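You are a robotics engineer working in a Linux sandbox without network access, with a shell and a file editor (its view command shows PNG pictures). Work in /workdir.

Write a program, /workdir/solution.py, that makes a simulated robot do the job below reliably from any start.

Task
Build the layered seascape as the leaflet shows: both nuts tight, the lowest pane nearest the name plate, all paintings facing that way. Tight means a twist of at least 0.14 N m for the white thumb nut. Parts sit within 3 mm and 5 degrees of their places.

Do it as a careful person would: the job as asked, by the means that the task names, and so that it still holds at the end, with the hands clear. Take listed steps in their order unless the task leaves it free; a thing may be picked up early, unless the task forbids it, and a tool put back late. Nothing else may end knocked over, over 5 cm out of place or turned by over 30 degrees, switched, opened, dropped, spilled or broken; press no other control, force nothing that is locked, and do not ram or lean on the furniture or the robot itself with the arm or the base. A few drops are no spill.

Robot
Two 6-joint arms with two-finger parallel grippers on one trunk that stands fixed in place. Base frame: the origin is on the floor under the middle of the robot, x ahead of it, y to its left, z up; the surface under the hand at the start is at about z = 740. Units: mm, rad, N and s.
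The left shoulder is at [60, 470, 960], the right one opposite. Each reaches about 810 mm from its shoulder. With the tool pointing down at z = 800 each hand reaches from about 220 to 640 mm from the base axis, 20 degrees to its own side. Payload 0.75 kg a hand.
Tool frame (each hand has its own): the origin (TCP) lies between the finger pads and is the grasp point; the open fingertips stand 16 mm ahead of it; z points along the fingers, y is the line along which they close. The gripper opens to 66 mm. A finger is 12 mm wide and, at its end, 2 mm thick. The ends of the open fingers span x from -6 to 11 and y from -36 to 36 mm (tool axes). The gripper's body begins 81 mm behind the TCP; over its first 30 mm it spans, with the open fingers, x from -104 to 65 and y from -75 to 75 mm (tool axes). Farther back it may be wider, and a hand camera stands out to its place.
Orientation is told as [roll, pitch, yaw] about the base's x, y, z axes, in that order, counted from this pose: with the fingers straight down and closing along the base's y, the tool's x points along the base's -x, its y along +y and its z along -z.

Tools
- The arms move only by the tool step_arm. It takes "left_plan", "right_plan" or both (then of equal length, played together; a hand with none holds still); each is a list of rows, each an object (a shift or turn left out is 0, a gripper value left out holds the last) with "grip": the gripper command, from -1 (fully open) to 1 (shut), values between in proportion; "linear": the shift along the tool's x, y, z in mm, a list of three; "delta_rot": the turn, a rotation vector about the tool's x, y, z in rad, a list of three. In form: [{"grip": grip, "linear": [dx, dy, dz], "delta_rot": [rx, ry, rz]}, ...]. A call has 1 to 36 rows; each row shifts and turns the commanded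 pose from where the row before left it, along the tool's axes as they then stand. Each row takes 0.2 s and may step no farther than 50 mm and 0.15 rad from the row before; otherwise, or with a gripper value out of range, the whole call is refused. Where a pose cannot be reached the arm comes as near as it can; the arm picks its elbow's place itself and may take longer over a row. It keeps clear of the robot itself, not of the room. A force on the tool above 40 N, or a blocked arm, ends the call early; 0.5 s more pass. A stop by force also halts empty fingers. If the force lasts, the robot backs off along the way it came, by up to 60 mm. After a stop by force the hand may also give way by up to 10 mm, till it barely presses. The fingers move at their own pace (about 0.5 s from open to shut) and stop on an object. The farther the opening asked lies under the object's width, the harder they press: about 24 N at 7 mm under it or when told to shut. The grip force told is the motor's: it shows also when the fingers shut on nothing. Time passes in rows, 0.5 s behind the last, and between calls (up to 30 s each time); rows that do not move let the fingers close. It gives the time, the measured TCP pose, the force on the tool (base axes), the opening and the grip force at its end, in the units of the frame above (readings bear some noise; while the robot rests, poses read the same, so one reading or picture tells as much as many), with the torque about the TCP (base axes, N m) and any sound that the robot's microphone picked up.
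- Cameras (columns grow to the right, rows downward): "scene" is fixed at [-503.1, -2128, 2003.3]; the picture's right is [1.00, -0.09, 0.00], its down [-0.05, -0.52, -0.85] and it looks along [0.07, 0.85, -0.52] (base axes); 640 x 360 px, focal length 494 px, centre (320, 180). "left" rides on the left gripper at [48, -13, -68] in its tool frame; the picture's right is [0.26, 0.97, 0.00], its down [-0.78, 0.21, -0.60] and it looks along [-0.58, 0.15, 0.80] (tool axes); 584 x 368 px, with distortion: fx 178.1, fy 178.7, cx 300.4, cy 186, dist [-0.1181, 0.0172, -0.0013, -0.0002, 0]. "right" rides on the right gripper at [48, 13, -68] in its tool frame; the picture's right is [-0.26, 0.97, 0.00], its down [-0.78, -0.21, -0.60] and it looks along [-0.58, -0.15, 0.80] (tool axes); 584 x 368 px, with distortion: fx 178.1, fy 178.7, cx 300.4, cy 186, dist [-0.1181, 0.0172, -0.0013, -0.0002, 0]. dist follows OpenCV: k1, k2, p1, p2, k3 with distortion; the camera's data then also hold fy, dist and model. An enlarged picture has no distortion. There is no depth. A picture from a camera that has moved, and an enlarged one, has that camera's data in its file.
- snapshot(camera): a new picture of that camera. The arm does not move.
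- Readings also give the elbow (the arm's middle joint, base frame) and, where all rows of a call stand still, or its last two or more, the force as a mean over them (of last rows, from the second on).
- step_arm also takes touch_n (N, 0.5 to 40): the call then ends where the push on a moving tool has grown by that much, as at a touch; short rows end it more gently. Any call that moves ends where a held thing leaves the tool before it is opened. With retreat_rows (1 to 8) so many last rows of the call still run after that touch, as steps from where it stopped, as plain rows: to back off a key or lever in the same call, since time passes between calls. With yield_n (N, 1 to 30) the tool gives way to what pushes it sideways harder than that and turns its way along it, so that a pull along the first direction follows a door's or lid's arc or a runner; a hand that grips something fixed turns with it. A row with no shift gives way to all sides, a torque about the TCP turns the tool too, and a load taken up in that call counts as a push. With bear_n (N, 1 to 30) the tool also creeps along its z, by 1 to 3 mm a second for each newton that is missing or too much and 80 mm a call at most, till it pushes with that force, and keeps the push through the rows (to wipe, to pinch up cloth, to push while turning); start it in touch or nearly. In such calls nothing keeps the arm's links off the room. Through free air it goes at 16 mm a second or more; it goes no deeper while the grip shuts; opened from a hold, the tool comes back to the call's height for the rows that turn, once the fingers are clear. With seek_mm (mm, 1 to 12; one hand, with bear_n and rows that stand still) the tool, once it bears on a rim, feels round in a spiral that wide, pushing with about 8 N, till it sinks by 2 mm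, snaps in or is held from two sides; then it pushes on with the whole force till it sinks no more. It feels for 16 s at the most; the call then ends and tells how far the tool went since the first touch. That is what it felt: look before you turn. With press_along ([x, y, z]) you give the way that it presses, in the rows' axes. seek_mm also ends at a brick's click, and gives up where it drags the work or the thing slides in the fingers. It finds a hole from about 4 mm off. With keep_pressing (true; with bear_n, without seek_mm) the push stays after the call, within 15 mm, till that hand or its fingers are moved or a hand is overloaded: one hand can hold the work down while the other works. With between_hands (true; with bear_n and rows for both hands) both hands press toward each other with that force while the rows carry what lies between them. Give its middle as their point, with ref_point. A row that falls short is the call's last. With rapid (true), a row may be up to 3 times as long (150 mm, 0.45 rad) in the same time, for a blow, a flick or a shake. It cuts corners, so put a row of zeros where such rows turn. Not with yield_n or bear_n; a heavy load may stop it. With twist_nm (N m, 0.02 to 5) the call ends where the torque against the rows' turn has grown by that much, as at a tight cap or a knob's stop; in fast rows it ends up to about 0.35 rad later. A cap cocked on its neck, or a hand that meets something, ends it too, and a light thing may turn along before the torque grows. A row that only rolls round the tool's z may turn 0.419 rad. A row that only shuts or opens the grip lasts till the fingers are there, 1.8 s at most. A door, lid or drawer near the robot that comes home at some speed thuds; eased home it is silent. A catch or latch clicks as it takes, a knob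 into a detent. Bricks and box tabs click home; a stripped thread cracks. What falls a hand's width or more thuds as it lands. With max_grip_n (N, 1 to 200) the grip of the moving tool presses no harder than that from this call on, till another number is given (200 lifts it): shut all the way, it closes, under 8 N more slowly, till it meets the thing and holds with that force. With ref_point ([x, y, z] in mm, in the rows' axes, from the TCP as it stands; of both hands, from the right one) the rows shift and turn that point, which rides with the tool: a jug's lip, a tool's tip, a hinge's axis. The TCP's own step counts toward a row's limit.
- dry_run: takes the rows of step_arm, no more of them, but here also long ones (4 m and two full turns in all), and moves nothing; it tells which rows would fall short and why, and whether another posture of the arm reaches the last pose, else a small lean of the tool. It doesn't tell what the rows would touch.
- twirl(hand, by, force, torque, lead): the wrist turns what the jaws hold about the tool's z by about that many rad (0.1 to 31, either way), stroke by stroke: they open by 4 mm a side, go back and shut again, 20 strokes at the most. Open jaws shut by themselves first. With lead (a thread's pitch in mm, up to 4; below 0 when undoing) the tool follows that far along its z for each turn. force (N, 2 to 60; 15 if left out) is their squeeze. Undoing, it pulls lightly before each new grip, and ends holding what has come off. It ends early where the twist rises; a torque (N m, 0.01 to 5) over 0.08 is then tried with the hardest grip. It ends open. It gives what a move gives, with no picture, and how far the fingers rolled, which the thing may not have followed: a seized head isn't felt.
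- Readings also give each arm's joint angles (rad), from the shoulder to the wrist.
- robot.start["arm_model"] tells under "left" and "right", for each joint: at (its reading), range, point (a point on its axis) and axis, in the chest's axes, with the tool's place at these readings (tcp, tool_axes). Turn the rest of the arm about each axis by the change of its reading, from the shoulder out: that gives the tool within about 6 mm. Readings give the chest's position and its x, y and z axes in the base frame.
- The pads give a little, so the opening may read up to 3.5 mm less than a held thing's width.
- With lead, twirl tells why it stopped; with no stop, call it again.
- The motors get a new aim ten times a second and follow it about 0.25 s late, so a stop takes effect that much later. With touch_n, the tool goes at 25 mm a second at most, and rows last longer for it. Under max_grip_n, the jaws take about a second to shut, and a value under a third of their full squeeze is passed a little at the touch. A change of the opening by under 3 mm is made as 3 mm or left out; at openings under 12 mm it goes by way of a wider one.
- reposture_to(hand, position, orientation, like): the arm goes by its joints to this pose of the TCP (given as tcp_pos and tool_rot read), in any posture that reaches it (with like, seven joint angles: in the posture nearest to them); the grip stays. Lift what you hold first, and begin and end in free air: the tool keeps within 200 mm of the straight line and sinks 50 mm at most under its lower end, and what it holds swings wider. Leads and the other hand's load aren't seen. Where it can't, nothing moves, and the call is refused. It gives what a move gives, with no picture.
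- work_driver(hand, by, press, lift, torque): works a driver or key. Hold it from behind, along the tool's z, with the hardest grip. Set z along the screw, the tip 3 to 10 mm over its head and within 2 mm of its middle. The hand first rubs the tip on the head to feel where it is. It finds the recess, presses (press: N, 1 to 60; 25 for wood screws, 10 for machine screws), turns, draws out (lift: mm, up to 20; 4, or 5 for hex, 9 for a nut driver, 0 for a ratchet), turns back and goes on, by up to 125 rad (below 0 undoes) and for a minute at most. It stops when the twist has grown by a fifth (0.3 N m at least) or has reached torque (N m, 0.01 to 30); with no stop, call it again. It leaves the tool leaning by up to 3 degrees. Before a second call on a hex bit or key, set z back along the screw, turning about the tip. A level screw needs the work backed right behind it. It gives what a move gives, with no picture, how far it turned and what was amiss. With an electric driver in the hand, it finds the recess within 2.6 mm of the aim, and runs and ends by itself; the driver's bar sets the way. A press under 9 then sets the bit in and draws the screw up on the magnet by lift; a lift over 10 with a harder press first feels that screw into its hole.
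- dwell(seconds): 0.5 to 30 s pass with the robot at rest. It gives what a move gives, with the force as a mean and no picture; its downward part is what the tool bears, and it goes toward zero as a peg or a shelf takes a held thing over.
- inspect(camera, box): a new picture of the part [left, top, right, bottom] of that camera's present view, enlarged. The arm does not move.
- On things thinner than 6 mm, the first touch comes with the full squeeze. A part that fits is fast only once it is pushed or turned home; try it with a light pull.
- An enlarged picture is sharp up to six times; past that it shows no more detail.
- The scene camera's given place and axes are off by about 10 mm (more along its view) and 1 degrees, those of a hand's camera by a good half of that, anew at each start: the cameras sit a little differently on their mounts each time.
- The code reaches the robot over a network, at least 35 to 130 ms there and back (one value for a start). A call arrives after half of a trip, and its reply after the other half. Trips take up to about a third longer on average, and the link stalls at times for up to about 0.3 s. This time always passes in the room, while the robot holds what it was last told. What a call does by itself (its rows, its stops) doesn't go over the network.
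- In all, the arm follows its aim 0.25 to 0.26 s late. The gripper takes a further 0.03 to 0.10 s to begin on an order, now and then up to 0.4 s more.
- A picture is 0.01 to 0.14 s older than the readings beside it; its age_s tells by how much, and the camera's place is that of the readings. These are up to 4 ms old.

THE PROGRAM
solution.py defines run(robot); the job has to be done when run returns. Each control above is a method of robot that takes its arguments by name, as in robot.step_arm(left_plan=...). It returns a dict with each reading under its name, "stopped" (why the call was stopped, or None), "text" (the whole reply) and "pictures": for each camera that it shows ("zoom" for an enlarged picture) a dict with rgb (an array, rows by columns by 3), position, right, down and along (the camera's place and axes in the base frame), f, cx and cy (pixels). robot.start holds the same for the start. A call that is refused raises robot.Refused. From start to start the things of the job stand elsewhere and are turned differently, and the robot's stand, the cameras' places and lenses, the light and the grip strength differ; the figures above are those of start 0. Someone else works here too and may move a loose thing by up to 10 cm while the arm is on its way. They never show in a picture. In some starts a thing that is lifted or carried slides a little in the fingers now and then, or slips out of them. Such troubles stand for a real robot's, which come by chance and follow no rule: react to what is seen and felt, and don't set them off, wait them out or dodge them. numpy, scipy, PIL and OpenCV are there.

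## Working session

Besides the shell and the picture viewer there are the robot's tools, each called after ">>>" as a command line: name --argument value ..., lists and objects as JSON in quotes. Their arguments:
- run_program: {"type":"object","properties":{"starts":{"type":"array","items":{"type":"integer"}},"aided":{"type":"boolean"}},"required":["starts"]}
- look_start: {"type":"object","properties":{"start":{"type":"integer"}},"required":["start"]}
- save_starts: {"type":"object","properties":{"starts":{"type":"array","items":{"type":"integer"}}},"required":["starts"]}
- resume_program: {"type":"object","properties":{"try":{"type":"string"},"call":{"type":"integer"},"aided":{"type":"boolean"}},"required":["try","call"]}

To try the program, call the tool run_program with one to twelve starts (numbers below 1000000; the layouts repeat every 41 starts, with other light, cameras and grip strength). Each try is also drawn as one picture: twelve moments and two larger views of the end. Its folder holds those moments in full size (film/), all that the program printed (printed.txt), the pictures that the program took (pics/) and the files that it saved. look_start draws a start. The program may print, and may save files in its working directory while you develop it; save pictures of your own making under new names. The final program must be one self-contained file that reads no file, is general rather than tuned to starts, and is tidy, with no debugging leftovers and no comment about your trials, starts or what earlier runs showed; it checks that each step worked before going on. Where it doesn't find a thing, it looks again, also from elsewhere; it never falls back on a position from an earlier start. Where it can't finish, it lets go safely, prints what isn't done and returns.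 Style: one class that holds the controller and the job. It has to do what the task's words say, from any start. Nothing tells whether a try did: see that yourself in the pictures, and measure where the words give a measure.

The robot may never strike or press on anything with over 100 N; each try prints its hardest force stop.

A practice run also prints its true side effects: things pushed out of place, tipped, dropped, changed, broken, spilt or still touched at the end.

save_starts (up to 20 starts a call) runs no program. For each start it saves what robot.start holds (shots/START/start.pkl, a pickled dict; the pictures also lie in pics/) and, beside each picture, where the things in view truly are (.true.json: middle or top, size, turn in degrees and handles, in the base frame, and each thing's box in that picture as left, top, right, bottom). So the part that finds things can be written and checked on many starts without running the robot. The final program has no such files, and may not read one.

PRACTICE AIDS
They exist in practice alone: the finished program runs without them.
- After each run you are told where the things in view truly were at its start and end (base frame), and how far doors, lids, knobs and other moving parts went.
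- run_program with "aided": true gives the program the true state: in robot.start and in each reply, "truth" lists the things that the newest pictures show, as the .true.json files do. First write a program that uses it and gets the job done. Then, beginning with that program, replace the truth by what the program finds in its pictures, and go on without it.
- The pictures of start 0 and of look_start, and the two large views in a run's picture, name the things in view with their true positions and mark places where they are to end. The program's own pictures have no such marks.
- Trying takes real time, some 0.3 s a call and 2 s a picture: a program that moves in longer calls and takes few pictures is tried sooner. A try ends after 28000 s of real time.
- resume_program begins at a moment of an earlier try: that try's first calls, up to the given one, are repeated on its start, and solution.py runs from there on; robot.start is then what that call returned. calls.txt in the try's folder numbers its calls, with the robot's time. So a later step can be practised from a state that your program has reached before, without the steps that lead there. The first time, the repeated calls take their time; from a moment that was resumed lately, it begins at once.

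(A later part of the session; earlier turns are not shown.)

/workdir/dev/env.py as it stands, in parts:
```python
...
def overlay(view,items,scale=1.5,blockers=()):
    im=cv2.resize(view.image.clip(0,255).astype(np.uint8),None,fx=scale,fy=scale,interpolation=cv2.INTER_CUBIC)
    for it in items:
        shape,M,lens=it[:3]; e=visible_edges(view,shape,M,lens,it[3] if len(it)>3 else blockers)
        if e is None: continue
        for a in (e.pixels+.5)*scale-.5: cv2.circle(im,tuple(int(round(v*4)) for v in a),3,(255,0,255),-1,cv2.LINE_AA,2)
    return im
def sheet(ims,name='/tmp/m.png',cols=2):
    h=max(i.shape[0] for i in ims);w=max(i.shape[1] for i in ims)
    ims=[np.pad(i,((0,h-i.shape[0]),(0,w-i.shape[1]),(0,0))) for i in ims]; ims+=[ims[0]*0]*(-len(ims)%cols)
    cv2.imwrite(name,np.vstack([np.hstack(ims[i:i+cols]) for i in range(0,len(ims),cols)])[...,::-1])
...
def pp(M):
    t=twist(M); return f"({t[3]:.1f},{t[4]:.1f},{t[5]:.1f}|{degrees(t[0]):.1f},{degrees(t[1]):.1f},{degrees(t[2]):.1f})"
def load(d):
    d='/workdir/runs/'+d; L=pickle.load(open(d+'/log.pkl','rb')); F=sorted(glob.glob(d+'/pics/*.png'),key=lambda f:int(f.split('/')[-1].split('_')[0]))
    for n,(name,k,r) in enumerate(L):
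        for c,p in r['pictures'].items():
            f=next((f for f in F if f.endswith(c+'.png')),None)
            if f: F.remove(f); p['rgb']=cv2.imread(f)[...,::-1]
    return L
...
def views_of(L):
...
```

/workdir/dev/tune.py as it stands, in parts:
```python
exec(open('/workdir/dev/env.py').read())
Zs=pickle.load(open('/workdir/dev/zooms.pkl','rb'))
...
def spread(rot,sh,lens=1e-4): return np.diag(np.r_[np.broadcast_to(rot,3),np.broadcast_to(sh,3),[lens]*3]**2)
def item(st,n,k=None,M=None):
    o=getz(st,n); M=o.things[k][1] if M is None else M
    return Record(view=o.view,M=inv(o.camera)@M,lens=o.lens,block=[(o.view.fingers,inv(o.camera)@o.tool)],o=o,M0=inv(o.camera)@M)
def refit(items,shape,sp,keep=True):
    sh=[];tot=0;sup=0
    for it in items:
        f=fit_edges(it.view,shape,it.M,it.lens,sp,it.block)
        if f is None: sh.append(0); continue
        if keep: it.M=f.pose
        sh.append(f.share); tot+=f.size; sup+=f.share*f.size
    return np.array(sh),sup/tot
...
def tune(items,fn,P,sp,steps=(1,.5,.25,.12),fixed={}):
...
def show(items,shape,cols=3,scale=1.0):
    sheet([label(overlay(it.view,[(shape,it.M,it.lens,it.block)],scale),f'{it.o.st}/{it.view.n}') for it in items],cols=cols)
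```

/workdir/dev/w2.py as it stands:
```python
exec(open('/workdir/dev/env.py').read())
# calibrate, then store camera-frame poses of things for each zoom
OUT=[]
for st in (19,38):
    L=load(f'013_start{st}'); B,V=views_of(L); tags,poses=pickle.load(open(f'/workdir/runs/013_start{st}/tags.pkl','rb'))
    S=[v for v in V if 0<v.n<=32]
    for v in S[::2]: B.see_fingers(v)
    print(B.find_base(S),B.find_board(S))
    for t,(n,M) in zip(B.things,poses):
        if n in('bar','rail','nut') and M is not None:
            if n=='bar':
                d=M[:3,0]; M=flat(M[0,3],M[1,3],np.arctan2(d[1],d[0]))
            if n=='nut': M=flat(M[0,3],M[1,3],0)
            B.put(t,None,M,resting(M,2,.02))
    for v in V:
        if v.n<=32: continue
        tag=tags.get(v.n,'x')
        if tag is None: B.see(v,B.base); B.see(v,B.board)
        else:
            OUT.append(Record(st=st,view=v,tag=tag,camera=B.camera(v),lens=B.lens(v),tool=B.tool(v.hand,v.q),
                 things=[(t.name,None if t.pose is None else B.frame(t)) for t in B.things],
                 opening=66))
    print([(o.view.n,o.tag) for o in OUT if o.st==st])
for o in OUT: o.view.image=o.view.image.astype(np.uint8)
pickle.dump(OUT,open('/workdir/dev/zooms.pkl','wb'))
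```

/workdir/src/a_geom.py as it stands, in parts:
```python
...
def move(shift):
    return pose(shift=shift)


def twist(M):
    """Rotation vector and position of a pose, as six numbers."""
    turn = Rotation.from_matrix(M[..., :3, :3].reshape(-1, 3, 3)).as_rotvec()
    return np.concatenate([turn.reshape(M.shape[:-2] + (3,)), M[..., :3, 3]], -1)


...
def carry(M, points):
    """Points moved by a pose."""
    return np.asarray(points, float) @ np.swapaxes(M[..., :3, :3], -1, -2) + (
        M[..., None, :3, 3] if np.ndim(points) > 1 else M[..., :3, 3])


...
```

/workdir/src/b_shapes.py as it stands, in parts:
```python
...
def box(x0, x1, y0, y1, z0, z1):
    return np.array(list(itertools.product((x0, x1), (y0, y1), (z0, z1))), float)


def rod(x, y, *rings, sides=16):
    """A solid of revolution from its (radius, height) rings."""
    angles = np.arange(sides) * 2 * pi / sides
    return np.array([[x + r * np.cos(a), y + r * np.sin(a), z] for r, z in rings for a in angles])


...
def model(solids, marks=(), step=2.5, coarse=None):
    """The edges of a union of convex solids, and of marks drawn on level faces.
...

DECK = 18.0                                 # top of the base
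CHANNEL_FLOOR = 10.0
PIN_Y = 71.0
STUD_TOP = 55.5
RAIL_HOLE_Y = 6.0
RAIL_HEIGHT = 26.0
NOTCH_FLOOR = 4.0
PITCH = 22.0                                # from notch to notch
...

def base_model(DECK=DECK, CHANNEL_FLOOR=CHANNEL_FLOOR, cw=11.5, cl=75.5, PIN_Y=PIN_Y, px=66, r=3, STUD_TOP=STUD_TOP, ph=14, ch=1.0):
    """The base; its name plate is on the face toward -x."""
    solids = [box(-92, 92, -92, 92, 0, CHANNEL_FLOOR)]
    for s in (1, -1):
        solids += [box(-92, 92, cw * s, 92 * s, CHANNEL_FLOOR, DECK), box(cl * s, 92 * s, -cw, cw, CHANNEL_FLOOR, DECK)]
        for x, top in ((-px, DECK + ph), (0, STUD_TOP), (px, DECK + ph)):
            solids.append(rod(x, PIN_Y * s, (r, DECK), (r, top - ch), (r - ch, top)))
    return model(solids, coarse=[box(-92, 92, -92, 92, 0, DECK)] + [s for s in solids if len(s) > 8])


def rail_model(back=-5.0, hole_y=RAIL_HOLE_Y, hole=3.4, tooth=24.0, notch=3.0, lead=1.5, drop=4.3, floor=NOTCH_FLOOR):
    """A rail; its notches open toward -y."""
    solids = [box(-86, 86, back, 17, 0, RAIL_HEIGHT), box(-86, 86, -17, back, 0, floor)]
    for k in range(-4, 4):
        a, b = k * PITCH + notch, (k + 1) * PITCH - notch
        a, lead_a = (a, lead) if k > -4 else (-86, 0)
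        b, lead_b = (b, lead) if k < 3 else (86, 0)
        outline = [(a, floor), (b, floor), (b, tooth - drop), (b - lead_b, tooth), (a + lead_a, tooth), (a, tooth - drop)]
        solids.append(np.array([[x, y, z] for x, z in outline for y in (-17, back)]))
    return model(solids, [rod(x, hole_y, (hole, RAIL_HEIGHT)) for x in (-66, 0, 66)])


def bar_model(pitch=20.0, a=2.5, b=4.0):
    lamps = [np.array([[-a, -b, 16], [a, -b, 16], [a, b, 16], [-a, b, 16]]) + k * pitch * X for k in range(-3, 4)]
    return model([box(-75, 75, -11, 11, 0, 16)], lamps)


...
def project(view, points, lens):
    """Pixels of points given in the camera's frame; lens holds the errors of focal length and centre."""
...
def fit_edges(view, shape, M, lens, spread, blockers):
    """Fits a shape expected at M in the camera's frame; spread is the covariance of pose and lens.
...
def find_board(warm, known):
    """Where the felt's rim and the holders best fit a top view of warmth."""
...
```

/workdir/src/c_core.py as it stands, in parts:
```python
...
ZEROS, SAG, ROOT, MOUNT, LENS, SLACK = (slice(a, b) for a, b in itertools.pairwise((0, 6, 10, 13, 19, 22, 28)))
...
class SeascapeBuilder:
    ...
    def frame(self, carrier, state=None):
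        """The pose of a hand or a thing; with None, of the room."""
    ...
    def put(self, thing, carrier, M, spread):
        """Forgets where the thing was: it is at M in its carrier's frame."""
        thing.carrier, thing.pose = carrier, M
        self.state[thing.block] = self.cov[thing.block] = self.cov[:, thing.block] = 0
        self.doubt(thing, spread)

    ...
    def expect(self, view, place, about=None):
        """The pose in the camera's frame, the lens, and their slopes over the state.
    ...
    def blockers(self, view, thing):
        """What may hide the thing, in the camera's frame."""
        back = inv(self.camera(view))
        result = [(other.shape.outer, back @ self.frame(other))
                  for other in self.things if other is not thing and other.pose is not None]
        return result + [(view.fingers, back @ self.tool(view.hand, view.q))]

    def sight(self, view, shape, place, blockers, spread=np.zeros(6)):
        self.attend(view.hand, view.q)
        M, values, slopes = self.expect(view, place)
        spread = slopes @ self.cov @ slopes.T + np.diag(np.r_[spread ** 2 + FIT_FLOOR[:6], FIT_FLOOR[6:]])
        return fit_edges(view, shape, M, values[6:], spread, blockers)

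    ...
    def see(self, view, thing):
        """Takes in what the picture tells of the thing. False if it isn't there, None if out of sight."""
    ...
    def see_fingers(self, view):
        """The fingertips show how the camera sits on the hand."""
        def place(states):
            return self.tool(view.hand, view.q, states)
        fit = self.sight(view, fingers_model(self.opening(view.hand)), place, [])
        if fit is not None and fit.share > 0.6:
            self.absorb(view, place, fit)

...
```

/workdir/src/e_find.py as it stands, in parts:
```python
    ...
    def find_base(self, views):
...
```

View /tmp/m.png

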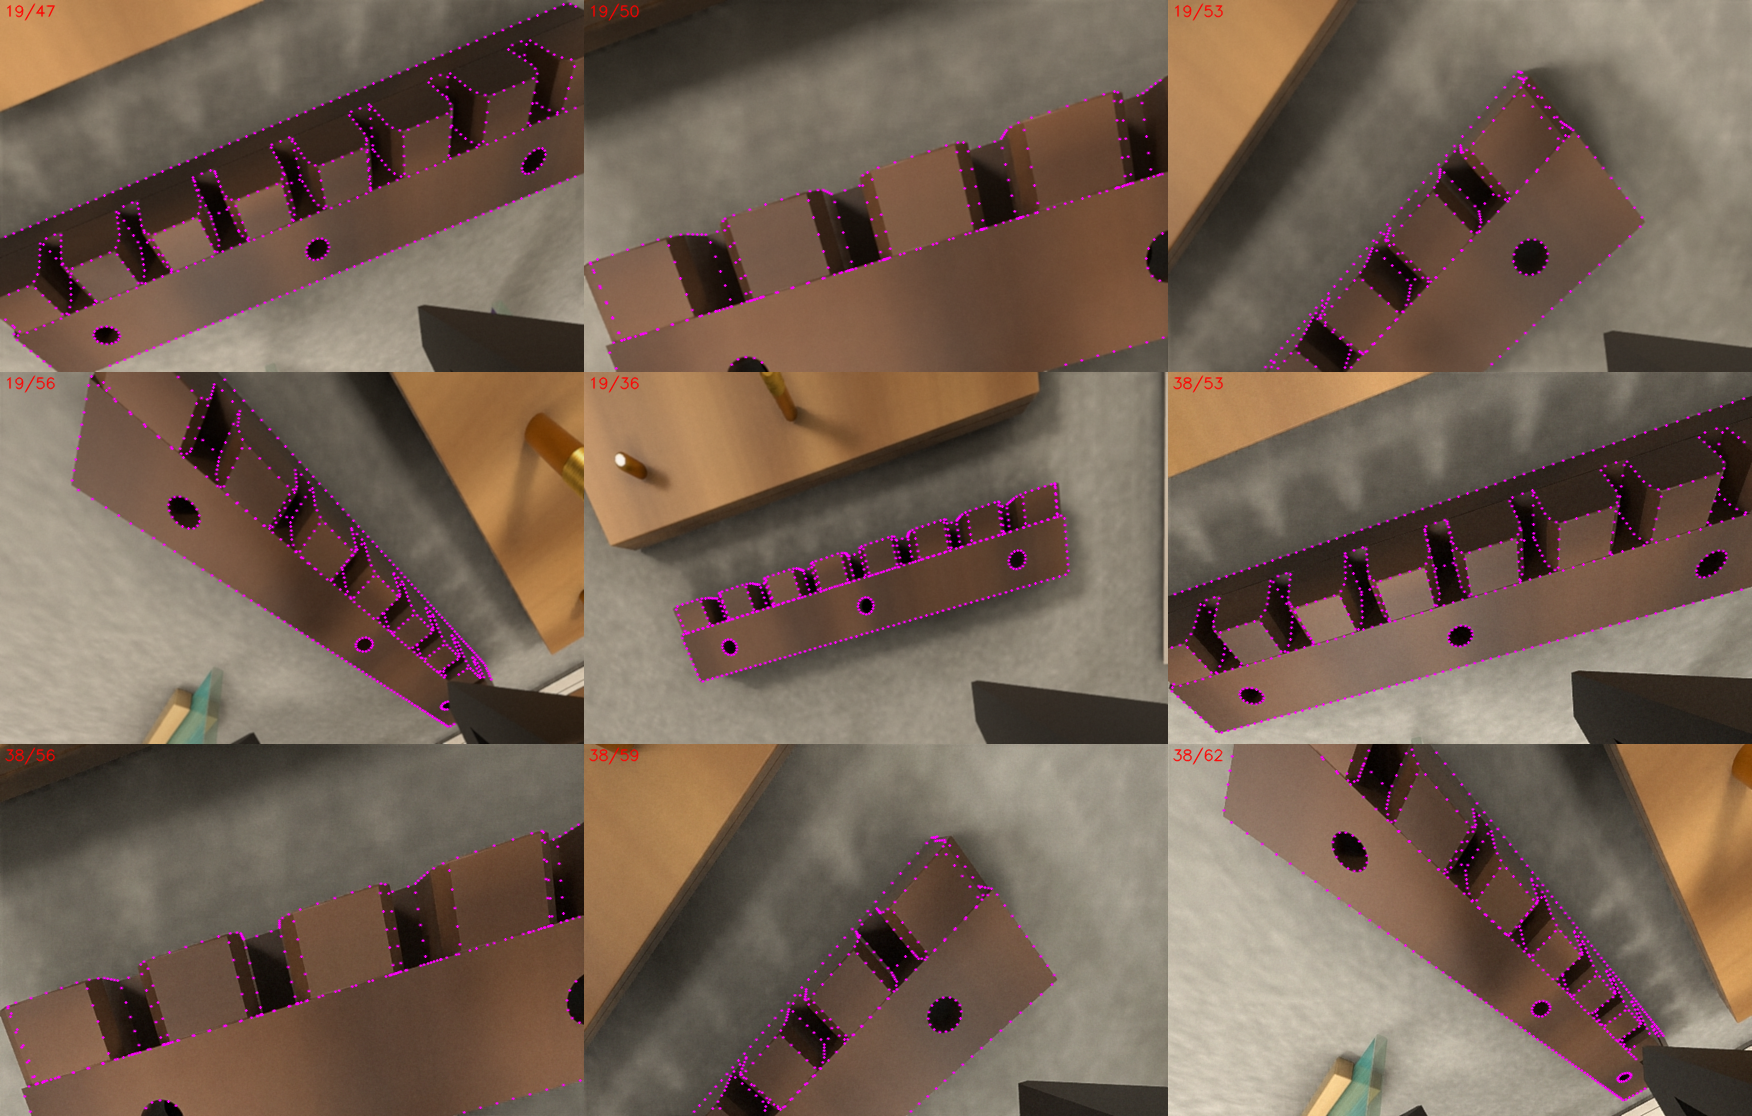

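```bash
cd /workdir && cat > dev/w3.py <<'EOF'
exec(open('/workdir/dev/tune.py').read())
I=[item(19,n,4) for n in (47,50,53,56,36)]+[item(38,n,4) for n in (53,56,59,62,36)]+[item(19,38,5),item(38,38,5)]
def rail(back=-5.0, hole_y=6, hole=3.4, notch=3.0, lead=2, drop=4, floor=8, H=26, front=-17, rear=17, half=86,px=66,pitch=22,up=0):
    solids = [box(-half, half, back, rear, 0, H), box(-half, half, front, back, 0, floor)]
    tooth=H+up
    for k in range(-4, 4):
        a, b = k * pitch + notch, (k + 1) * pitch - notch
        outline = [(a, floor), (b, floor), (b, tooth - drop), (b - lead, tooth), (a + lead, tooth), (a, tooth - drop)]
        solids.append(np.array([[x, y, z] for x, z in outline for y in (front, back)]))
    return model(solids, [rod(x, hole_y, (hole, H)) for x in (-px, 0, px)])
P=tune(I,rail,dict(floor=8.5,lead=1.8,drop=4.5,notch=3,back=-5,hole=3.5,front=-16.5,half=86,rear=17,H=26,px=66),spread(.005,1.),steps=(.5,.2,.2,.1,.05),fixed=dict(up=.06))
S=rail(**P,up=.06);print(refit(I,S,spread(.005,1.)))
for it in I: print(pp(inv(it.M0)@it.M))
SB=base_model()
for it in I:
    b=item(it.o.st,it.view.n,0); b.block=b.block+[(S.outer,it.M)]
    f=fit_edges(b.view,SB,b.M,b.lens,spread(.005,1.5),b.block)
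    if f: print(it.view.n,round(f.share,2),round(f.size),pp(inv(f.pose)@it.M))
show(I,S)
EOF
time python3 dev/w3.py
```

```text
0.5 0.768 {'floor': 9.0, 'lead': 1.8, 'drop': 4.0, 'notch': 3, 'back': -5, 'hole': 3.5, 'front': -16.5, 'half': 86, 'rear': 17, 'H': 26, 'px': 66}
0.2 0.768 {'floor': 9.0, 'lead': 1.8, 'drop': 4.2, 'notch': 3, 'back': -5, 'hole': 3.5, 'front': -16.5, 'half': 86, 'rear': 17, 'H': 26, 'px': 66}
0.2 0.768 {'floor': 9.0, 'lead': 1.8, 'drop': 4.2, 'notch': 3, 'back': -5, 'hole': 3.5, 'front': -16.5, 'half': 86, 'rear': 17, 'H': 26, 'px': 66}
0.1 0.77 {'floor': 9.0, 'lead': 1.8, 'drop': 4.1, 'notch': 3, 'back': -4.9, 'hole': 3.5, 'front': -16.4, 'half': 85.9, 'rear': 17, 'H': 26.1, 'px': 66}
0.05 0.776 {'floor': 8.95, 'lead': 1.85, 'drop': 4.15, 'notch': 2.95, 'back': -4.9, 'hole': 3.55, 'front': -16.4, 'half': 85.95, 'rear': 17, 'H': 26.1, 'px': 66}
(array([0.77, 0.73, 0.62, 0.8 , 0.76, 0.83, 0.74, 0.7 , 0.85, 0.8 , 0.83, 0.8 ]), np.float64(0.7807744886001218))
(1.3,1.4,-0.5|0.3,0.2,-0.0)
(2.3,1.9,-2.2|0.0,-0.3,0.1)
(2.1,1.5,-2.7|0.3,-0.0,0.1)
(1.8,1.3,-2.2|0.4,-0.1,0.1)
(2.1,0.8,-0.4|0.2,-0.2,-0.1)
(-1.2,-0.9,-0.8|0.2,0.8,0.2)
(-0.0,-0.9,-1.2|-0.2,0.2,0.2)
(0.5,-0.7,-2.0|0.1,0.3,0.2)
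(0.7,-0.7,-2.2|0.2,0.1,0.4)
(0.3,0.8,-0.9|0.4,0.2,0.3)
(-1.0,-2.1,1.1|-0.2,-0.0,-0.0)
(0.9,0.6,-0.1|-0.1,-0.2,0.2)
47 0.98 21 (11.7,-138.4,-1.1|0.4,-0.5,-180.0)
50 0.56 10 (10.5,-138.8,-2.7|-0.4,-0.1,-179.9)
53 0.83 48 (10.2,-138.7,-6.4|-0.1,0.8,-179.9)
56 0.82 116 (9.1,-139.4,-2.0|-0.5,-1.5,-179.9)
36 0.72 202 (10.5,-139.1,-3.4|-0.1,0.6,-180.0)
53 0.98 21 (11.7,-138.5,-1.3|1.1,-0.3,-179.8)
56 0.74 10 (10.3,-139.1,-1.9|-0.2,-0.3,180.0)
59 0.83 61 (10.4,-138.7,-5.5|0.2,1.0,-180.0)
62 0.76 91 (9.0,-138.9,-3.4|0.2,-0.6,180.0)
36 0.71 232 (10.2,-138.9,-3.9|-0.1,0.4,-180.0)
38 0.88 206 (10.2,138.7,-4.4|-1.1,0.1,-0.0)
38 0.87 201 (10.2,138.9,-3.9|-0.9,-0.0,0.0)
real	0m21.018s
user	0m20.354s
sys	0m0.252s
```

```bash
cd /workdir && python3 - <<'EOF'
import re
s=open('src/b_shapes.py').read()
a=s.index('def rail_model'); b=s.index('def bar_model')
s=s[:a]+'''def rail_model():
    """A rail; its notches open toward -y."""
    solids = [box(-86, 86, -4.9, 17, 0, RAIL_HEIGHT), box(-86, 86, -16.5, -4.9, 0, NOTCH_FLOOR)]
    tooth = [(8, NOTCH_FLOOR), (8, RAIL_HEIGHT - 4.1), (6.2, RAIL_HEIGHT + 0.06)]
    for middle in (np.arange(8) - 3.5) * PITCH:
        solids.append(np.array([[middle + x * s, y, z] for x, z in tooth for s in (1, -1) for y in (-16.5, -4.9)]))
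    return model(solids, [rod(x, RAIL_HOLE_Y, (3.5, RAIL_HEIGHT)) for x in (-66, 0, 66)])


'''+s[b:]
s=s.replace('NOTCH_FLOOR = 4.0','NOTCH_FLOOR = 9.0')
open('src/b_shapes.py','w').write(s)
EOF
cat > dev/w5.py <<'EOF'
exec(open('/workdir/dev/env.py').read())
for st in (19,38):
    L=load(f'013_start{st}'); B,V=views_of(L); tags,poses=pickle.load(open(f'/workdir/runs/013_start{st}/tags.pkl','rb'))
    S=[v for v in V if 0<v.n<=32]
    for v in S[::2]: B.see_fingers(v)
    print(B.find_base(S),B.find_board(S),pp(B.frame(B.base)),pp(B.frame(B.board)))
    for t,(n,M) in zip(B.things,poses):
        if n in('rail',): B.put(t,None,M,np.array([.02,.02,.02,3,3,3]))
    for v in V:
        if v.n<=32: continue
        out=[]
        for t in [B.base,B.board]+B.rails:
            pl=lambda s:B.frame(t,s); M0=B.expect(v,pl)[0]; f=B.sight(v,t.shape,pl,B.blockers(v,t),np.array([.003]*3+[1.5]*3))
            if f is not None and f.size>40: out.append(f"{t.name} {f.share:.2f}/{f.size:.0f} {twist(inv(M0)@f.pose)[3:].round(1)}")
        print(v.n,v.hand[0],int(v.focal[0]),' | '.join(out))
        for t in [B.base]+B.rails: B.see(v,t)
    print([pp(B.frame(t)) for t in [B.base]+B.rails]); print([B.state[a.block][LENS]*1e3 for a in B.arms.values()])
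    break
EOF
python3 dev/w5.py
```

```text
True True (489.6,-20.1,750.5|0.0,0.0,0.3) (561.6,-19.8,749.5|0.0,-0.1,0.4)
34 r 443 board 0.94/50 [-0.4 -0.2 -0.1]
36 r 419 base 0.71/202 [0.1 1.8 1.9] | rail 0.75/431 [ 2.8  0.2 -0.7]
38 l 378 base 0.88/206 [ 1.2 -1.3  3.4] | rail 0.82/419 [-0.4  0.1  0.4]
40 l 695 board 0.64/56 [ 0.7  0.9 -0.2]
42 l 610 
44 r 765 
46 r 178 base 0.87/89 [-0.9 -0.7 -0.8] | board 0.66/58 [-1.3  0.1 -1.8] | rail 0.74/348 [-0.  -0.5  1.3]
47 r 427 rail 0.77/607 [-0.  -0.3  0.1]
49 r 178 base 0.88/112 [ 0.2  0.8 -0. ] | board 0.73/112 [-1.1  1.2 -1.2] | rail 0.74/274 [ 0.1 -0.8  0.4]
50 r 790 rail 0.69/231 [ 0.2  0.1 -0.4]
52 r 178 base 0.66/218 [1.2 0.4 1.5] | board 0.60/58 [-0.8  0.6 -0.3] | rail 0.65/186 [-0.2 -0.8  0.7]
53 r 618 base 0.78/48 [-0.  -0.1  1.3] | rail 0.63/273 [ 0.1 -0.  -0.4]
55 r 178 base 0.80/146 [ 1.1 -0.6 -1.2] | board 0.59/95 [-1.1  0.7 -0.8] | rail 0.80/279 [-0.3 -0.1  0. ]
56 r 304 base 0.80/116 [1.  0.5 0.1] | rail 0.80/447 [ 0.3 -0.1  0.2]
58 r 178 base 0.72/67 [-0.4 -1.8  0.5] | board 0.77/174 [-2.7  1.6 -1.1] | rail 0.53/91 [ 0.2  1.7 -0.1]
59 r 346 base 0.67/66 [ 0.6 -0.2  0.2] | board 0.79/169 [-2.3 -0.4 -1.7] | rail 0.72/64 [-0.6  0.5 -0.1]
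62 r 178 base 0.83/102 [-0.7  0.7 -0.1] | board 0.59/95 [-1.3 -0.2 -2.3] | rail 0.62/117 [-0.5 -0.4 -1.6]
63 r 400 base 0.98/42 [ 0.1  0.  -0. ] | board 0.27/41 [ 0.6 -0.1 -0.7]
67 l 178 base 0.81/142 [-1.1  1.4 -1.2] | board 0.86/146 [-3.4 -2.2 -3. ] | rail 0.63/88 [ 0.2 -0.8 -1.7] | rail 0.74/138 [-0.4  1.8 -1.2]
68 l 364 base 0.76/62 [ 0.3  1.2 -0.9] | board 0.76/97 [-3.3 -0.1 -0.2]
70 l 178 board 0.78/64 [ 1.  -0.7 -0. ]
71 l 794 
73 l 178 board 0.88/77 [ 1.5 -0.5  0.1]
74 l 698 
76 l 178 base 0.92/96 [7.4 1.5 3.4] | board 0.73/184 [5.6 3.3 1.4] | rail 0.67/63 [-6.8 -0.8  4.3] | rail 0.78/69 [6.4 1.4 3.1]
77 l 725 board 0.48/44 [-1.2  1.3 -1. ]
79 r 178 base 0.84/128 [-0.5  0.3  2.2] | board 0.77/186 [-2.2  3.4 -0.2] | rail 0.64/77 [-1.1 -1.1  1.3] | rail 0.53/66 [0.5 0.3 1. ]
80 r 626 board 0.74/87 [-0.5  0.5 -2. ]
82 r 178 board 0.70/110 [-0.6  0.9 -1.2]
83 r 606 board 0.79/56 [-2.1 -0.5 -3.9]
85 r 178 board 0.74/98 [-1.1  1.7 -0.9] | rail 0.72/156 [-0.7  0.3  0.7]
86 r 379 board 0.78/102 [-1.8  1.3 -1.3]
88 l 178 base 0.77/97 [-0.8  1.6 -0.3] | board 0.80/120 [-0.9  1.  -1.1]
89 l 325 board 0.78/151 [-2.5  0.4 -1.6] | rail 0.86/78 [0.1 0.  0. ]
91 l 178 board 0.80/171 [-1.1 -1.4 -1.1]
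92 l 482 board 0.75/113 [-0.9  5.3 -1.6]
94 r 178 base 0.77/154 [ 1.1 -0.9 -0.6] | board 0.71/91 [-0.6  1.3 -1. ] | rail 0.78/133 [-1.2  1.1  0.4]
95 r 320 board 0.72/126 [-1.4  0.9 -1.5] | rail 0.81/192 [-0.4 -0.1  0.1]
97 l 178 base 0.88/123 [1.1 0.9 1.4] | board 0.78/105 [-1.5  0.8 -1.3] | rail 0.86/100 [0.9 0.4 0.7]
98 l 304 board 0.80/150 [-1.   0.8 -1.7] | rail 0.88/206 [-0.2  0.1  0.2]
100 l 178 board 0.72/156 [-1.3 -0.2 -1.4]
101 l 480 board 0.65/153 [-0.5 -0.6 -0.9]
103 r 178 board 0.69/83 [-0.9  3.3  0.6]
104 r 405 board 0.70/85 [-0.3  1.2 -0.8]
106 l 178 board 0.70/85 [ 0.9  1.2 -3.2]
107 l 367 board 0.72/100 [-1.4  1.3 -3. ]
110 r 178 base 0.82/252 [-0.9  0.8  0.3] | board 0.64/92 [-1.9  0.5 -1.7] | rail 0.75/152 [ 0.9 -0.4  0. ]
111 r 233 base 0.76/387 [0.  0.1 0.1] | rail 0.70/128 [ 0.1  0.1 -0.2]
113 r 178 base 0.83/233 [-0.6 -0.6  0.5] | board 0.67/75 [-1.7  0.4 -1.9] | rail 0.74/107 [-0.   0.9  0. ] | rail 0.75/100 [-0.3  0.3 -0.2]
114 r 608 base 0.78/179 [-2.2  0.3  2.3]
116 r 178 base 0.85/249 [ 1.6 -0.1 -0.1] | board 0.71/60 [-0.7 -0.4 -1.9] | rail 0.73/168 [-0.3 -0.3  0.6] | rail 0.72/97 [ 0.1 -0.4 -0.2]
117 r 437 base 0.74/466 [ 0.3 -0.1 -0.3]
118 l 436 board 0.84/163 [-0.8  1.2 -1.6]
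120 r 527 board 0.85/186 [-0.7  0.1 -0.2]
['(491.9,-19.0,750.8|0.0,-0.0,0.5)', '(503.2,-157.9,747.2|-0.1,-0.2,-179.5)', '(500.8,120.2,747.1|0.1,0.1,0.5)']
[array([-0.97,  2.02,  0.19]), array([ 0.39,  0.07, -2.6 ])]
```

```bash
cd /workdir && cat > dev/w6.py <<'EOF'
exec(open('/workdir/dev/tune.py').read())
I=[item(19,n,0) for n in (114,117,38)]+[item(38,n,0) for n in (108,111,38)]
S=base_model();print(refit(I,S,spread(.005,1.5)))
show(I,S,2,1.5)
print([t for t in json.load(open('/workdir/shots/19/pics/000_scene.true.json'))['things'] if t['name'] in('seascape base','notched rail','light bar','white thumb nut','sand pane')])
EOF
time python3 dev/w6.py
```

```text
(array([0.78, 0.72, 0.88, 0.82, 0.75, 0.87]), np.float64(0.7826580711619884))
[{'name': 'seascape base', 'centre': [485.0, -20.0, 778.0], 'size': [184.0, 184.0, 56.0], 'yaw': -90.0, 'tilt': 0, 'foot_top_z': [750.0, 806.0], 'box': [136, 184, 195, 229]}, {'name': 'light bar', 'centre': [313.0, -47.0, 758.0], 'size': [22.0, 150.0, 16.0], 'yaw': 4.0, 'tilt': 0, 'foot_top_z': [750.0, 766.0], 'box': [208, 182, 217, 218]}, {'name': 'notched rail', 'centre': [495.0, 119.0, 763.0], 'size': [34.0, 172.0, 26.0], 'yaw': 90.0, 'tilt': 0, 'foot_top_z': [750.0, 776.0], 'box': [130, 234, 180, 245]}, {'name': 'notched rail', 'centre': [495.0, -159.0, 763.0], 'size': [34.0, 172.0, 26.0], 'yaw': -90.0, 'tilt': 0, 'foot_top_z': [750.0, 776.0], 'box': [181, 170, 194, 180]}, {'name': 'sand pane', 'centre': [355.0, -295.0, 775.0], 'size': [120.0, 5.0, 50.0], 'yaw': -90.0, 'tilt': 0, 'foot_top_z': [750.0, 800.0], 'box': [206, 132, 215, 161]}, {'name': 'white thumb nut', 'centre': [417.0, 356.0, 759.0], 'size': [20.0, 20.0, 18.0], 'yaw': -9.0, 'tilt': 0, 'foot_top_z': [750.0, 768.0], 'box': [160, 302, 167, 309]}]
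real	0m1.591s
user	0m1.336s
sys	0m0.285s
```

View /tmp/m.png

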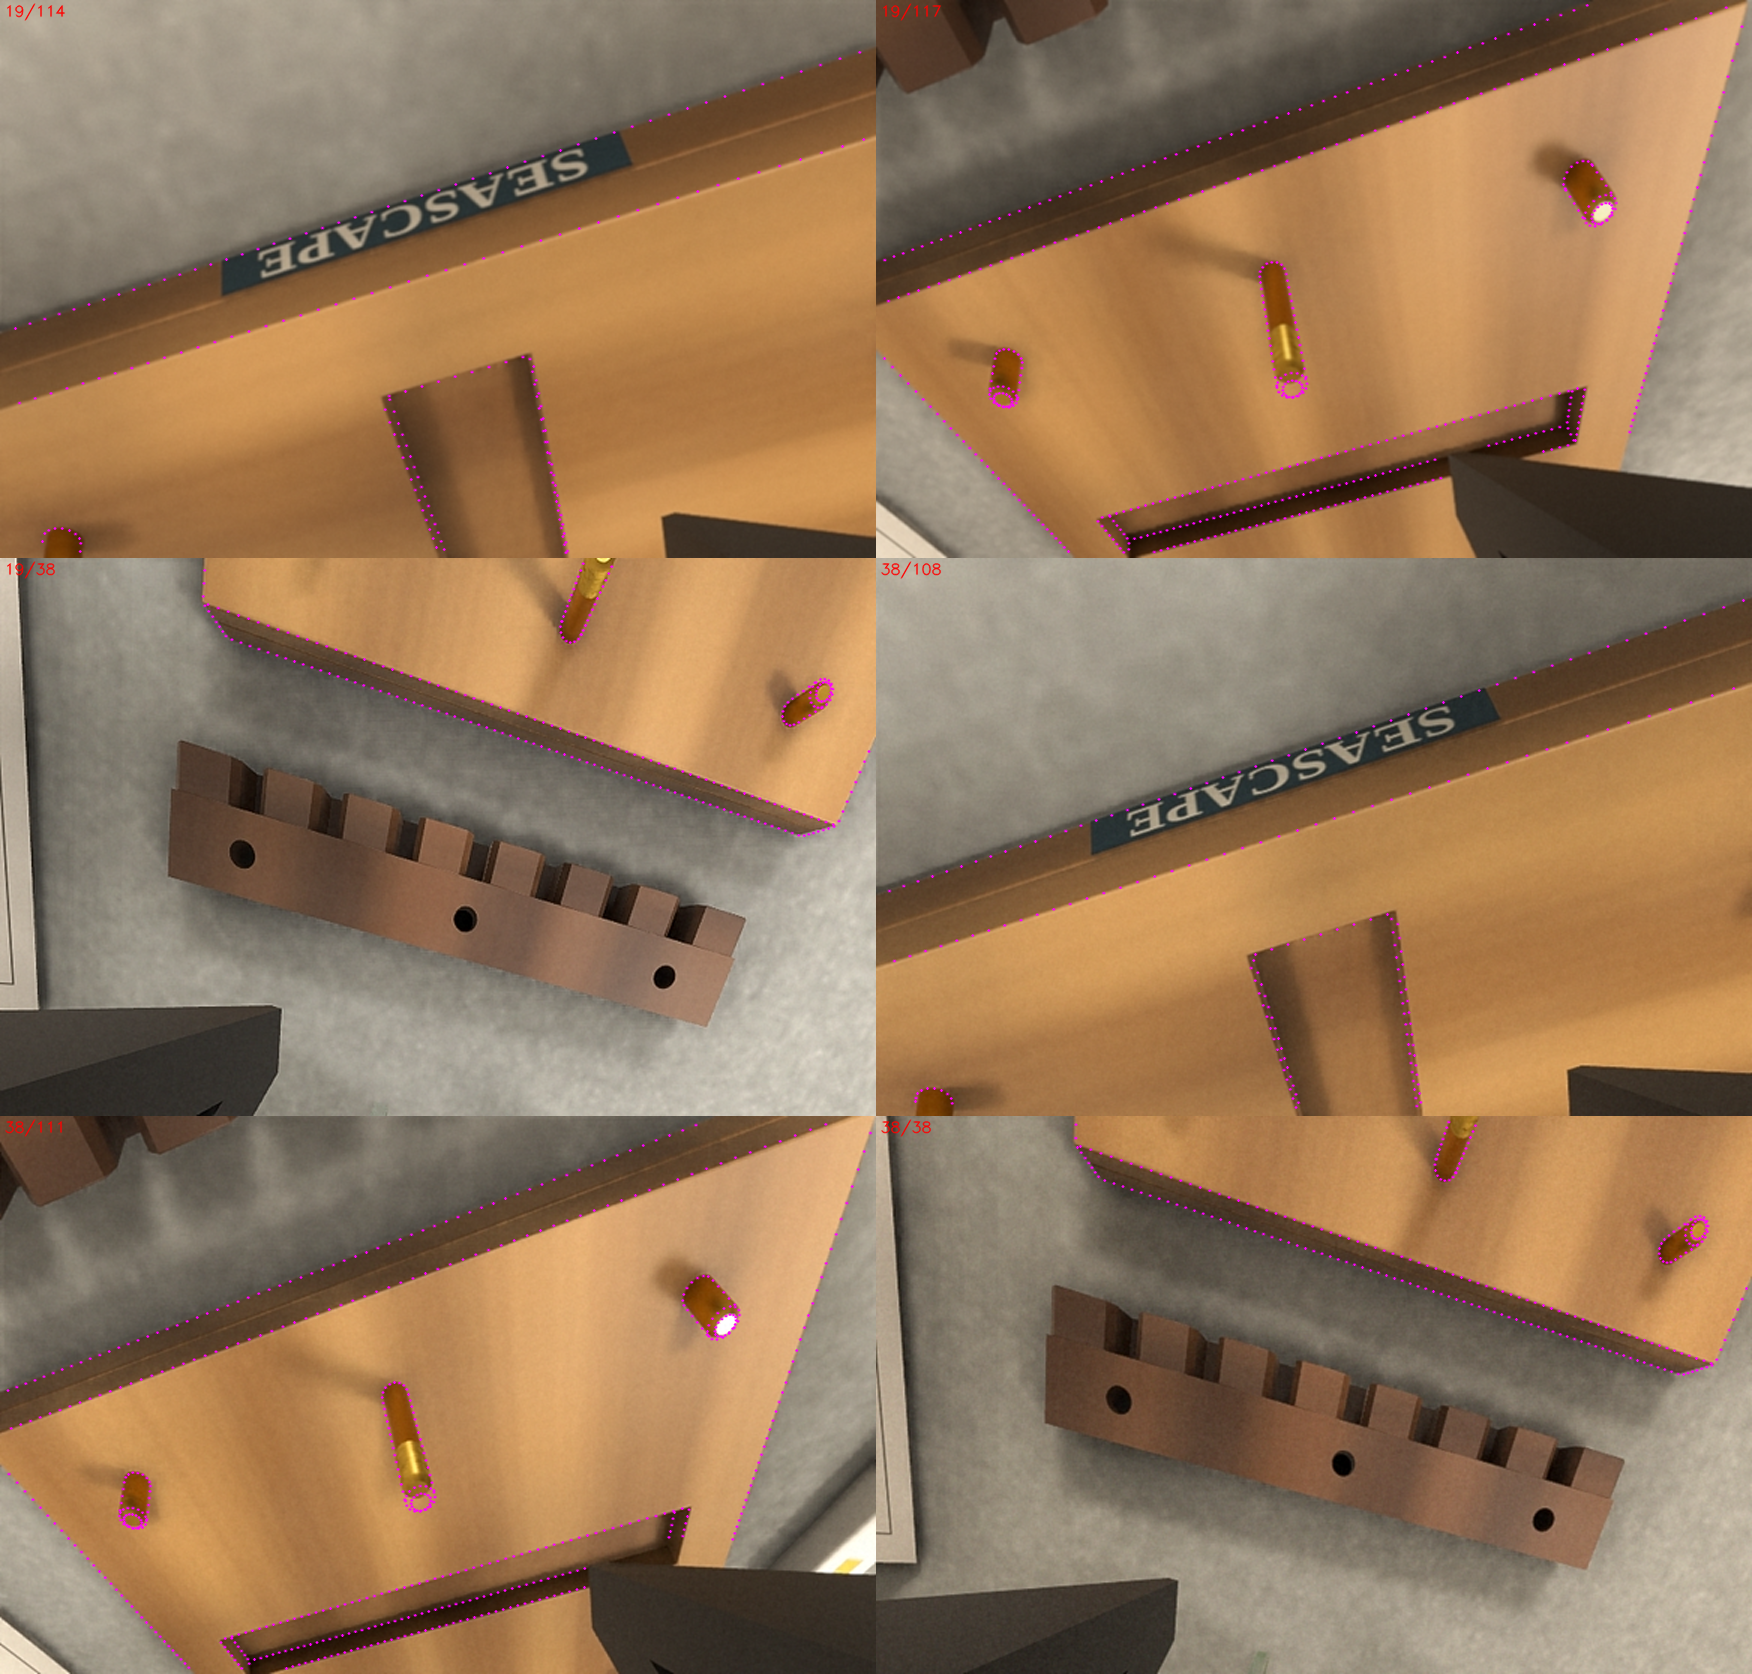

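```bash
cd /workdir && cat > dev/w6.py <<'EOF'
exec(open('/workdir/dev/tune.py').read())
I=[item(19,n,0) for n in (111,114,117,38,36,56)]+[item(38,n,0) for n in (105,108,111,38,36,62)]
for it in I: it.M=it.M@move(-4*Z)
def base(D=22, bot=4, cf=14, cw=11.5, cl=75.5, py=71, px=66, r=3, rs=2.6, top=56, ph=14, ch=1.0,chz=1.,cs=.6,half=92):
    solids = [box(-half, half, -half, half, bot, cf)]
    for s in (1, -1):
        solids += [box(-half, half, cw * s, half * s, cf, D), box(cl * s, half * s, -cw, cw, cf, D)]
        for x in (-px,px): solids.append(rod(x, py * s, (r, D), (r, D+ph - chz), (r - ch, D+ph)))
        solids.append(rod(0, py * s, (rs, D), (rs, top - cs), (rs - cs, top)))
    return model(solids)
P=tune(I,base,dict(top=56,rs=2.6,cs=.6,bot=4,cf=14,cw=11.5,cl=75.5,py=71,px=66,r=3,ph=14,ch=1.,chz=1.),spread(.005,1.),steps=(.5,.2,.2,.1,.05))
S=base(**P);print(refit(I,S,spread(.005,1.)))
ims=[]
for it in (I[2],I[8]):
    im=overlay(it.view,[(S,it.M,it.lens,it.block)],5); raw=cv2.resize(it.view.image.astype(np.uint8),None,fx=5,fy=5,interpolation=cv2.INTER_CUBIC)
    for p in ((0,-71,45),(66,-71,30),(-66,-71,30)):
        u=(project(it.view,carry(it.M,p),it.lens)*5).astype(int); sl=np.s_[max(u[1]-230,0):u[1]+200,max(u[0]-140,0):u[0]+140]
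        ims+=[raw[sl],im[sl]]
sheet(ims,cols=6)
EOF
time python3 dev/w6.py
```

```text
0.5 0.833 {'top': 56, 'rs': 2.6, 'cs': 0.6, 'bot': 3.0, 'cf': 13.5, 'cw': 11.5, 'cl': 76.0, 'py': 71.5, 'px': 66, 'r': 3, 'ph': 14, 'ch': 1.0, 'chz': 1.5}
0.2 0.87 {'top': 56, 'rs': 2.8, 'cs': 0.8, 'bot': 2.8, 'cf': 13.5, 'cw': 11.7, 'cl': 75.8, 'py': 71.5, 'px': 66, 'r': 3, 'ph': 14.2, 'ch': 1.2, 'chz': 1.7}
0.2 0.872 {'top': 56, 'rs': 2.8, 'cs': 0.8, 'bot': 2.8, 'cf': 13.3, 'cw': 11.7, 'cl': 75.8, 'py': 71.5, 'px': 66, 'r': 3, 'ph': 14.2, 'ch': 1.2, 'chz': 1.7}
0.1 0.873 {'top': 56, 'rs': 2.8, 'cs': 0.8, 'bot': 2.8, 'cf': 13.3, 'cw': 11.7, 'cl': 75.8, 'py': 71.6, 'px': 66, 'r': 3, 'ph': 14.2, 'ch': 1.1, 'chz': 1.6}
0.05 0.876 {'top': 56, 'rs': 2.75, 'cs': 0.75, 'bot': 2.75, 'cf': 13.3, 'cw': 11.7, 'cl': 75.8, 'py': 71.6, 'px': 66.05, 'r': 2.95, 'ph': 14.2, 'ch': 1.1, 'chz': 1.6}
(array([0.83, 0.85, 0.91, 0.95, 0.8 , 0.9 , 0.84, 0.9 , 0.93, 0.94, 0.82, 0.84]), np.float64(0.879501910329501))
real	0m34.545s
user	0m32.792s
sys	0m1.310s
```

View /tmp/m.png

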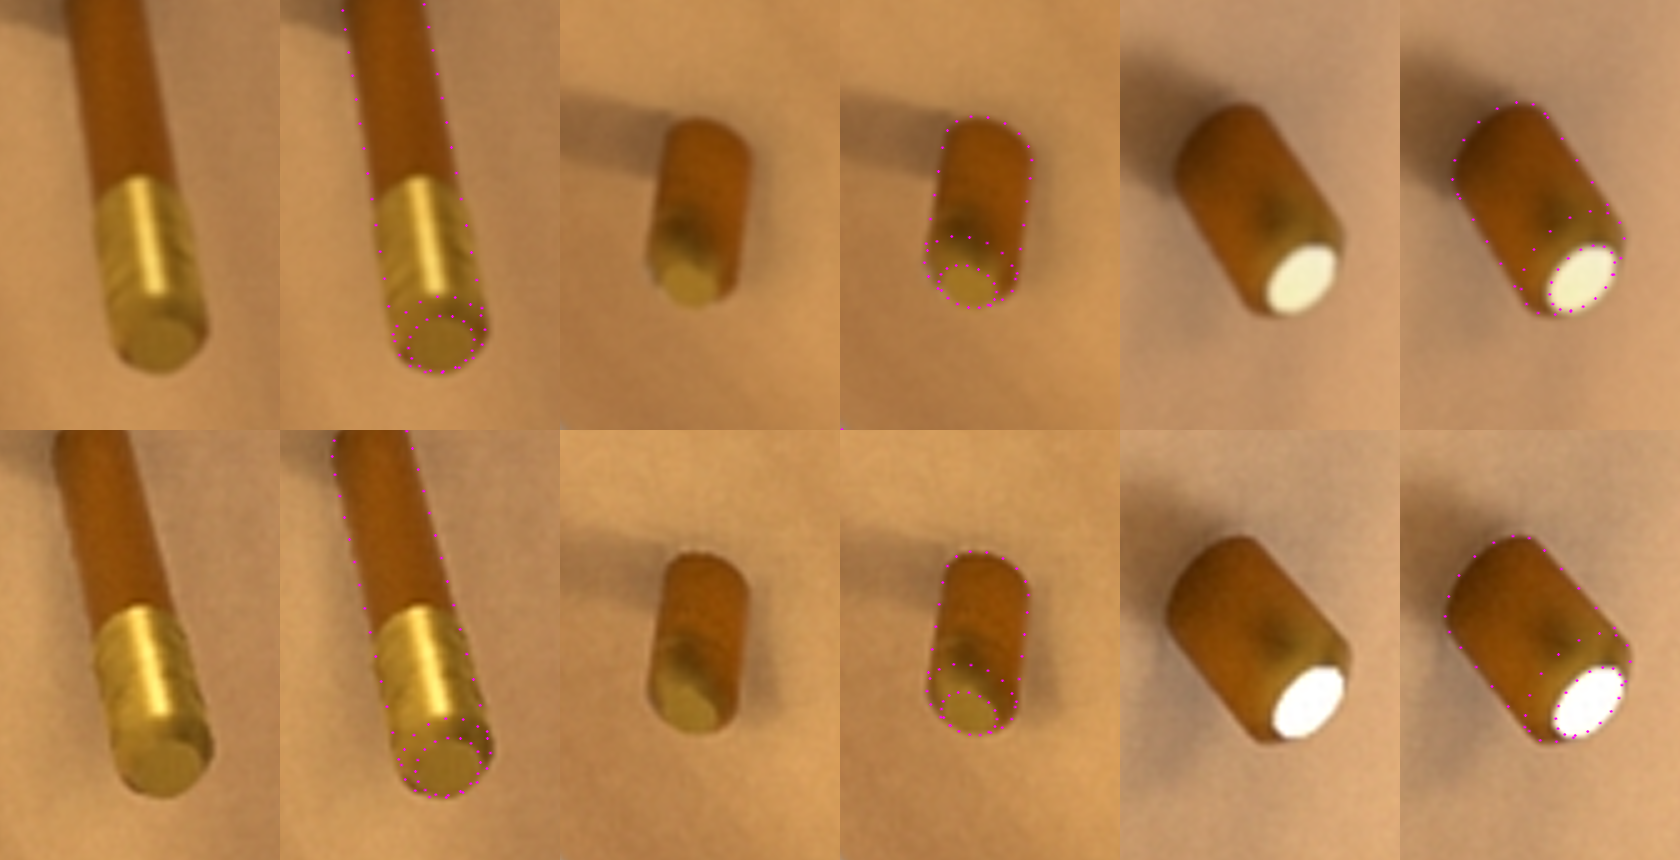

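```bash
cd /workdir && python3 - <<'EOF'
s=open('src/b_shapes.py').read()
a=s.index('def base_model'); b=s.index('def rail_model')
s=s[:a]+'''def base_model():
    """The base, which stands on low feet; its name plate is on the face toward -x."""
    solids, pins = [box(-92, 92, -92, 92, 2.8, CHANNEL_FLOOR)], []
    for s in (1, -1):
        solids += [box(-92, 92, 11.7 * s, 92 * s, CHANNEL_FLOOR, DECK),
                   box(75.8 * s, 92 * s, -11.7, 11.7, CHANNEL_FLOOR, DECK)]
        pins += [rod(x, PIN_Y * s, (3, DECK), (3, DECK + 12.6), (1.9, DECK + 14.2)) for x in (-66, 66)]
        pins.append(rod(0, PIN_Y * s, (2.7, DECK), (2.7, STUD_TOP - 0.8), (1.9, STUD_TOP)))
    return model(solids + pins, coarse=[box(-92, 92, -92, 92, 0, DECK)] + pins)


'''+s[b:]
s=s.replace('DECK = 18.0','DECK = 22.0').replace('CHANNEL_FLOOR = 10.0','CHANNEL_FLOOR = 13.2').replace('PIN_Y = 71.0','PIN_Y = 71.6').replace('STUD_TOP = 55.5','STUD_TOP = 56.0')
open('src/b_shapes.py','w').write(s)
EOF
python3 dev/w2.py >/dev/null; cat > dev/w7.py <<'EOF'
exec(open('/workdir/dev/tune.py').read())
I=[item(19,n,3) for n in (34,59,63,68)]+[item(38,n,3) for n in (34,65,68,71)]
def bar(pitch=22,a=3.5,b=4.5,half=75,w=11,H=16,c=0.6):
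    lamps = [np.array([[-a, -b, H], [a, -b, H], [a, b, H], [-a, b, H]]) + k * pitch * X for k in range(-3, 4)]
    return model([box(-half+c, half-c, -w+c, w-c, c, H)], lamps)
refit(I,bar(),spread(.005,2.5))
P=tune(I,bar,dict(pitch=22,a=3.5,b=4.5,half=75,w=11,H=16),spread(.005,1.),steps=(.5,.2,.2,.1),fixed=dict(c=0))
S=bar(**P,c=0);print(refit(I,S,spread(.005,1.)))
for it in I: print(pp(inv(it.M0)@it.M))
show(I[:6],S,2,1.5)
EOF
time python3 dev/w7.py
```

```text
0.5 0.746 {'pitch': 21.5, 'a': 3.5, 'b': 4.0, 'half': 75.5, 'w': 11, 'H': 16}
0.2 0.779 {'pitch': 21.5, 'a': 3.1, 'b': 3.8, 'half': 75.3, 'w': 11, 'H': 15.8}
0.2 0.781 {'pitch': 21.5, 'a': 3.1, 'b': 3.8, 'half': 75.1, 'w': 11, 'H': 15.6}
0.1 0.783 {'pitch': 21.5, 'a': 3.1, 'b': 3.8, 'half': 75.3, 'w': 11, 'H': 15.6}
(array([0.93, 0.63, 0.81, 0.67, 0.92, 0.76, 0.74, 0.79]), np.float64(0.7771929114115741))
(0.6,-1.1,-0.0|-0.0,-0.1,-0.0)
(0.8,-3.1,2.5|0.2,0.0,-0.0)
(-2.6,-0.9,-0.6|0.6,0.2,-0.1)
(0.8,0.7,0.9|1.0,0.2,0.5)
(-0.2,-0.6,-0.6|0.2,-0.1,0.2)
(-0.5,-0.5,-0.1|-0.4,0.1,0.1)
(-0.8,-0.7,-0.2|-0.4,0.2,0.1)
(2.9,-1.1,-1.0|-1.2,-0.3,0.5)
real	0m5.117s
user	0m4.907s
sys	0m0.210s
```

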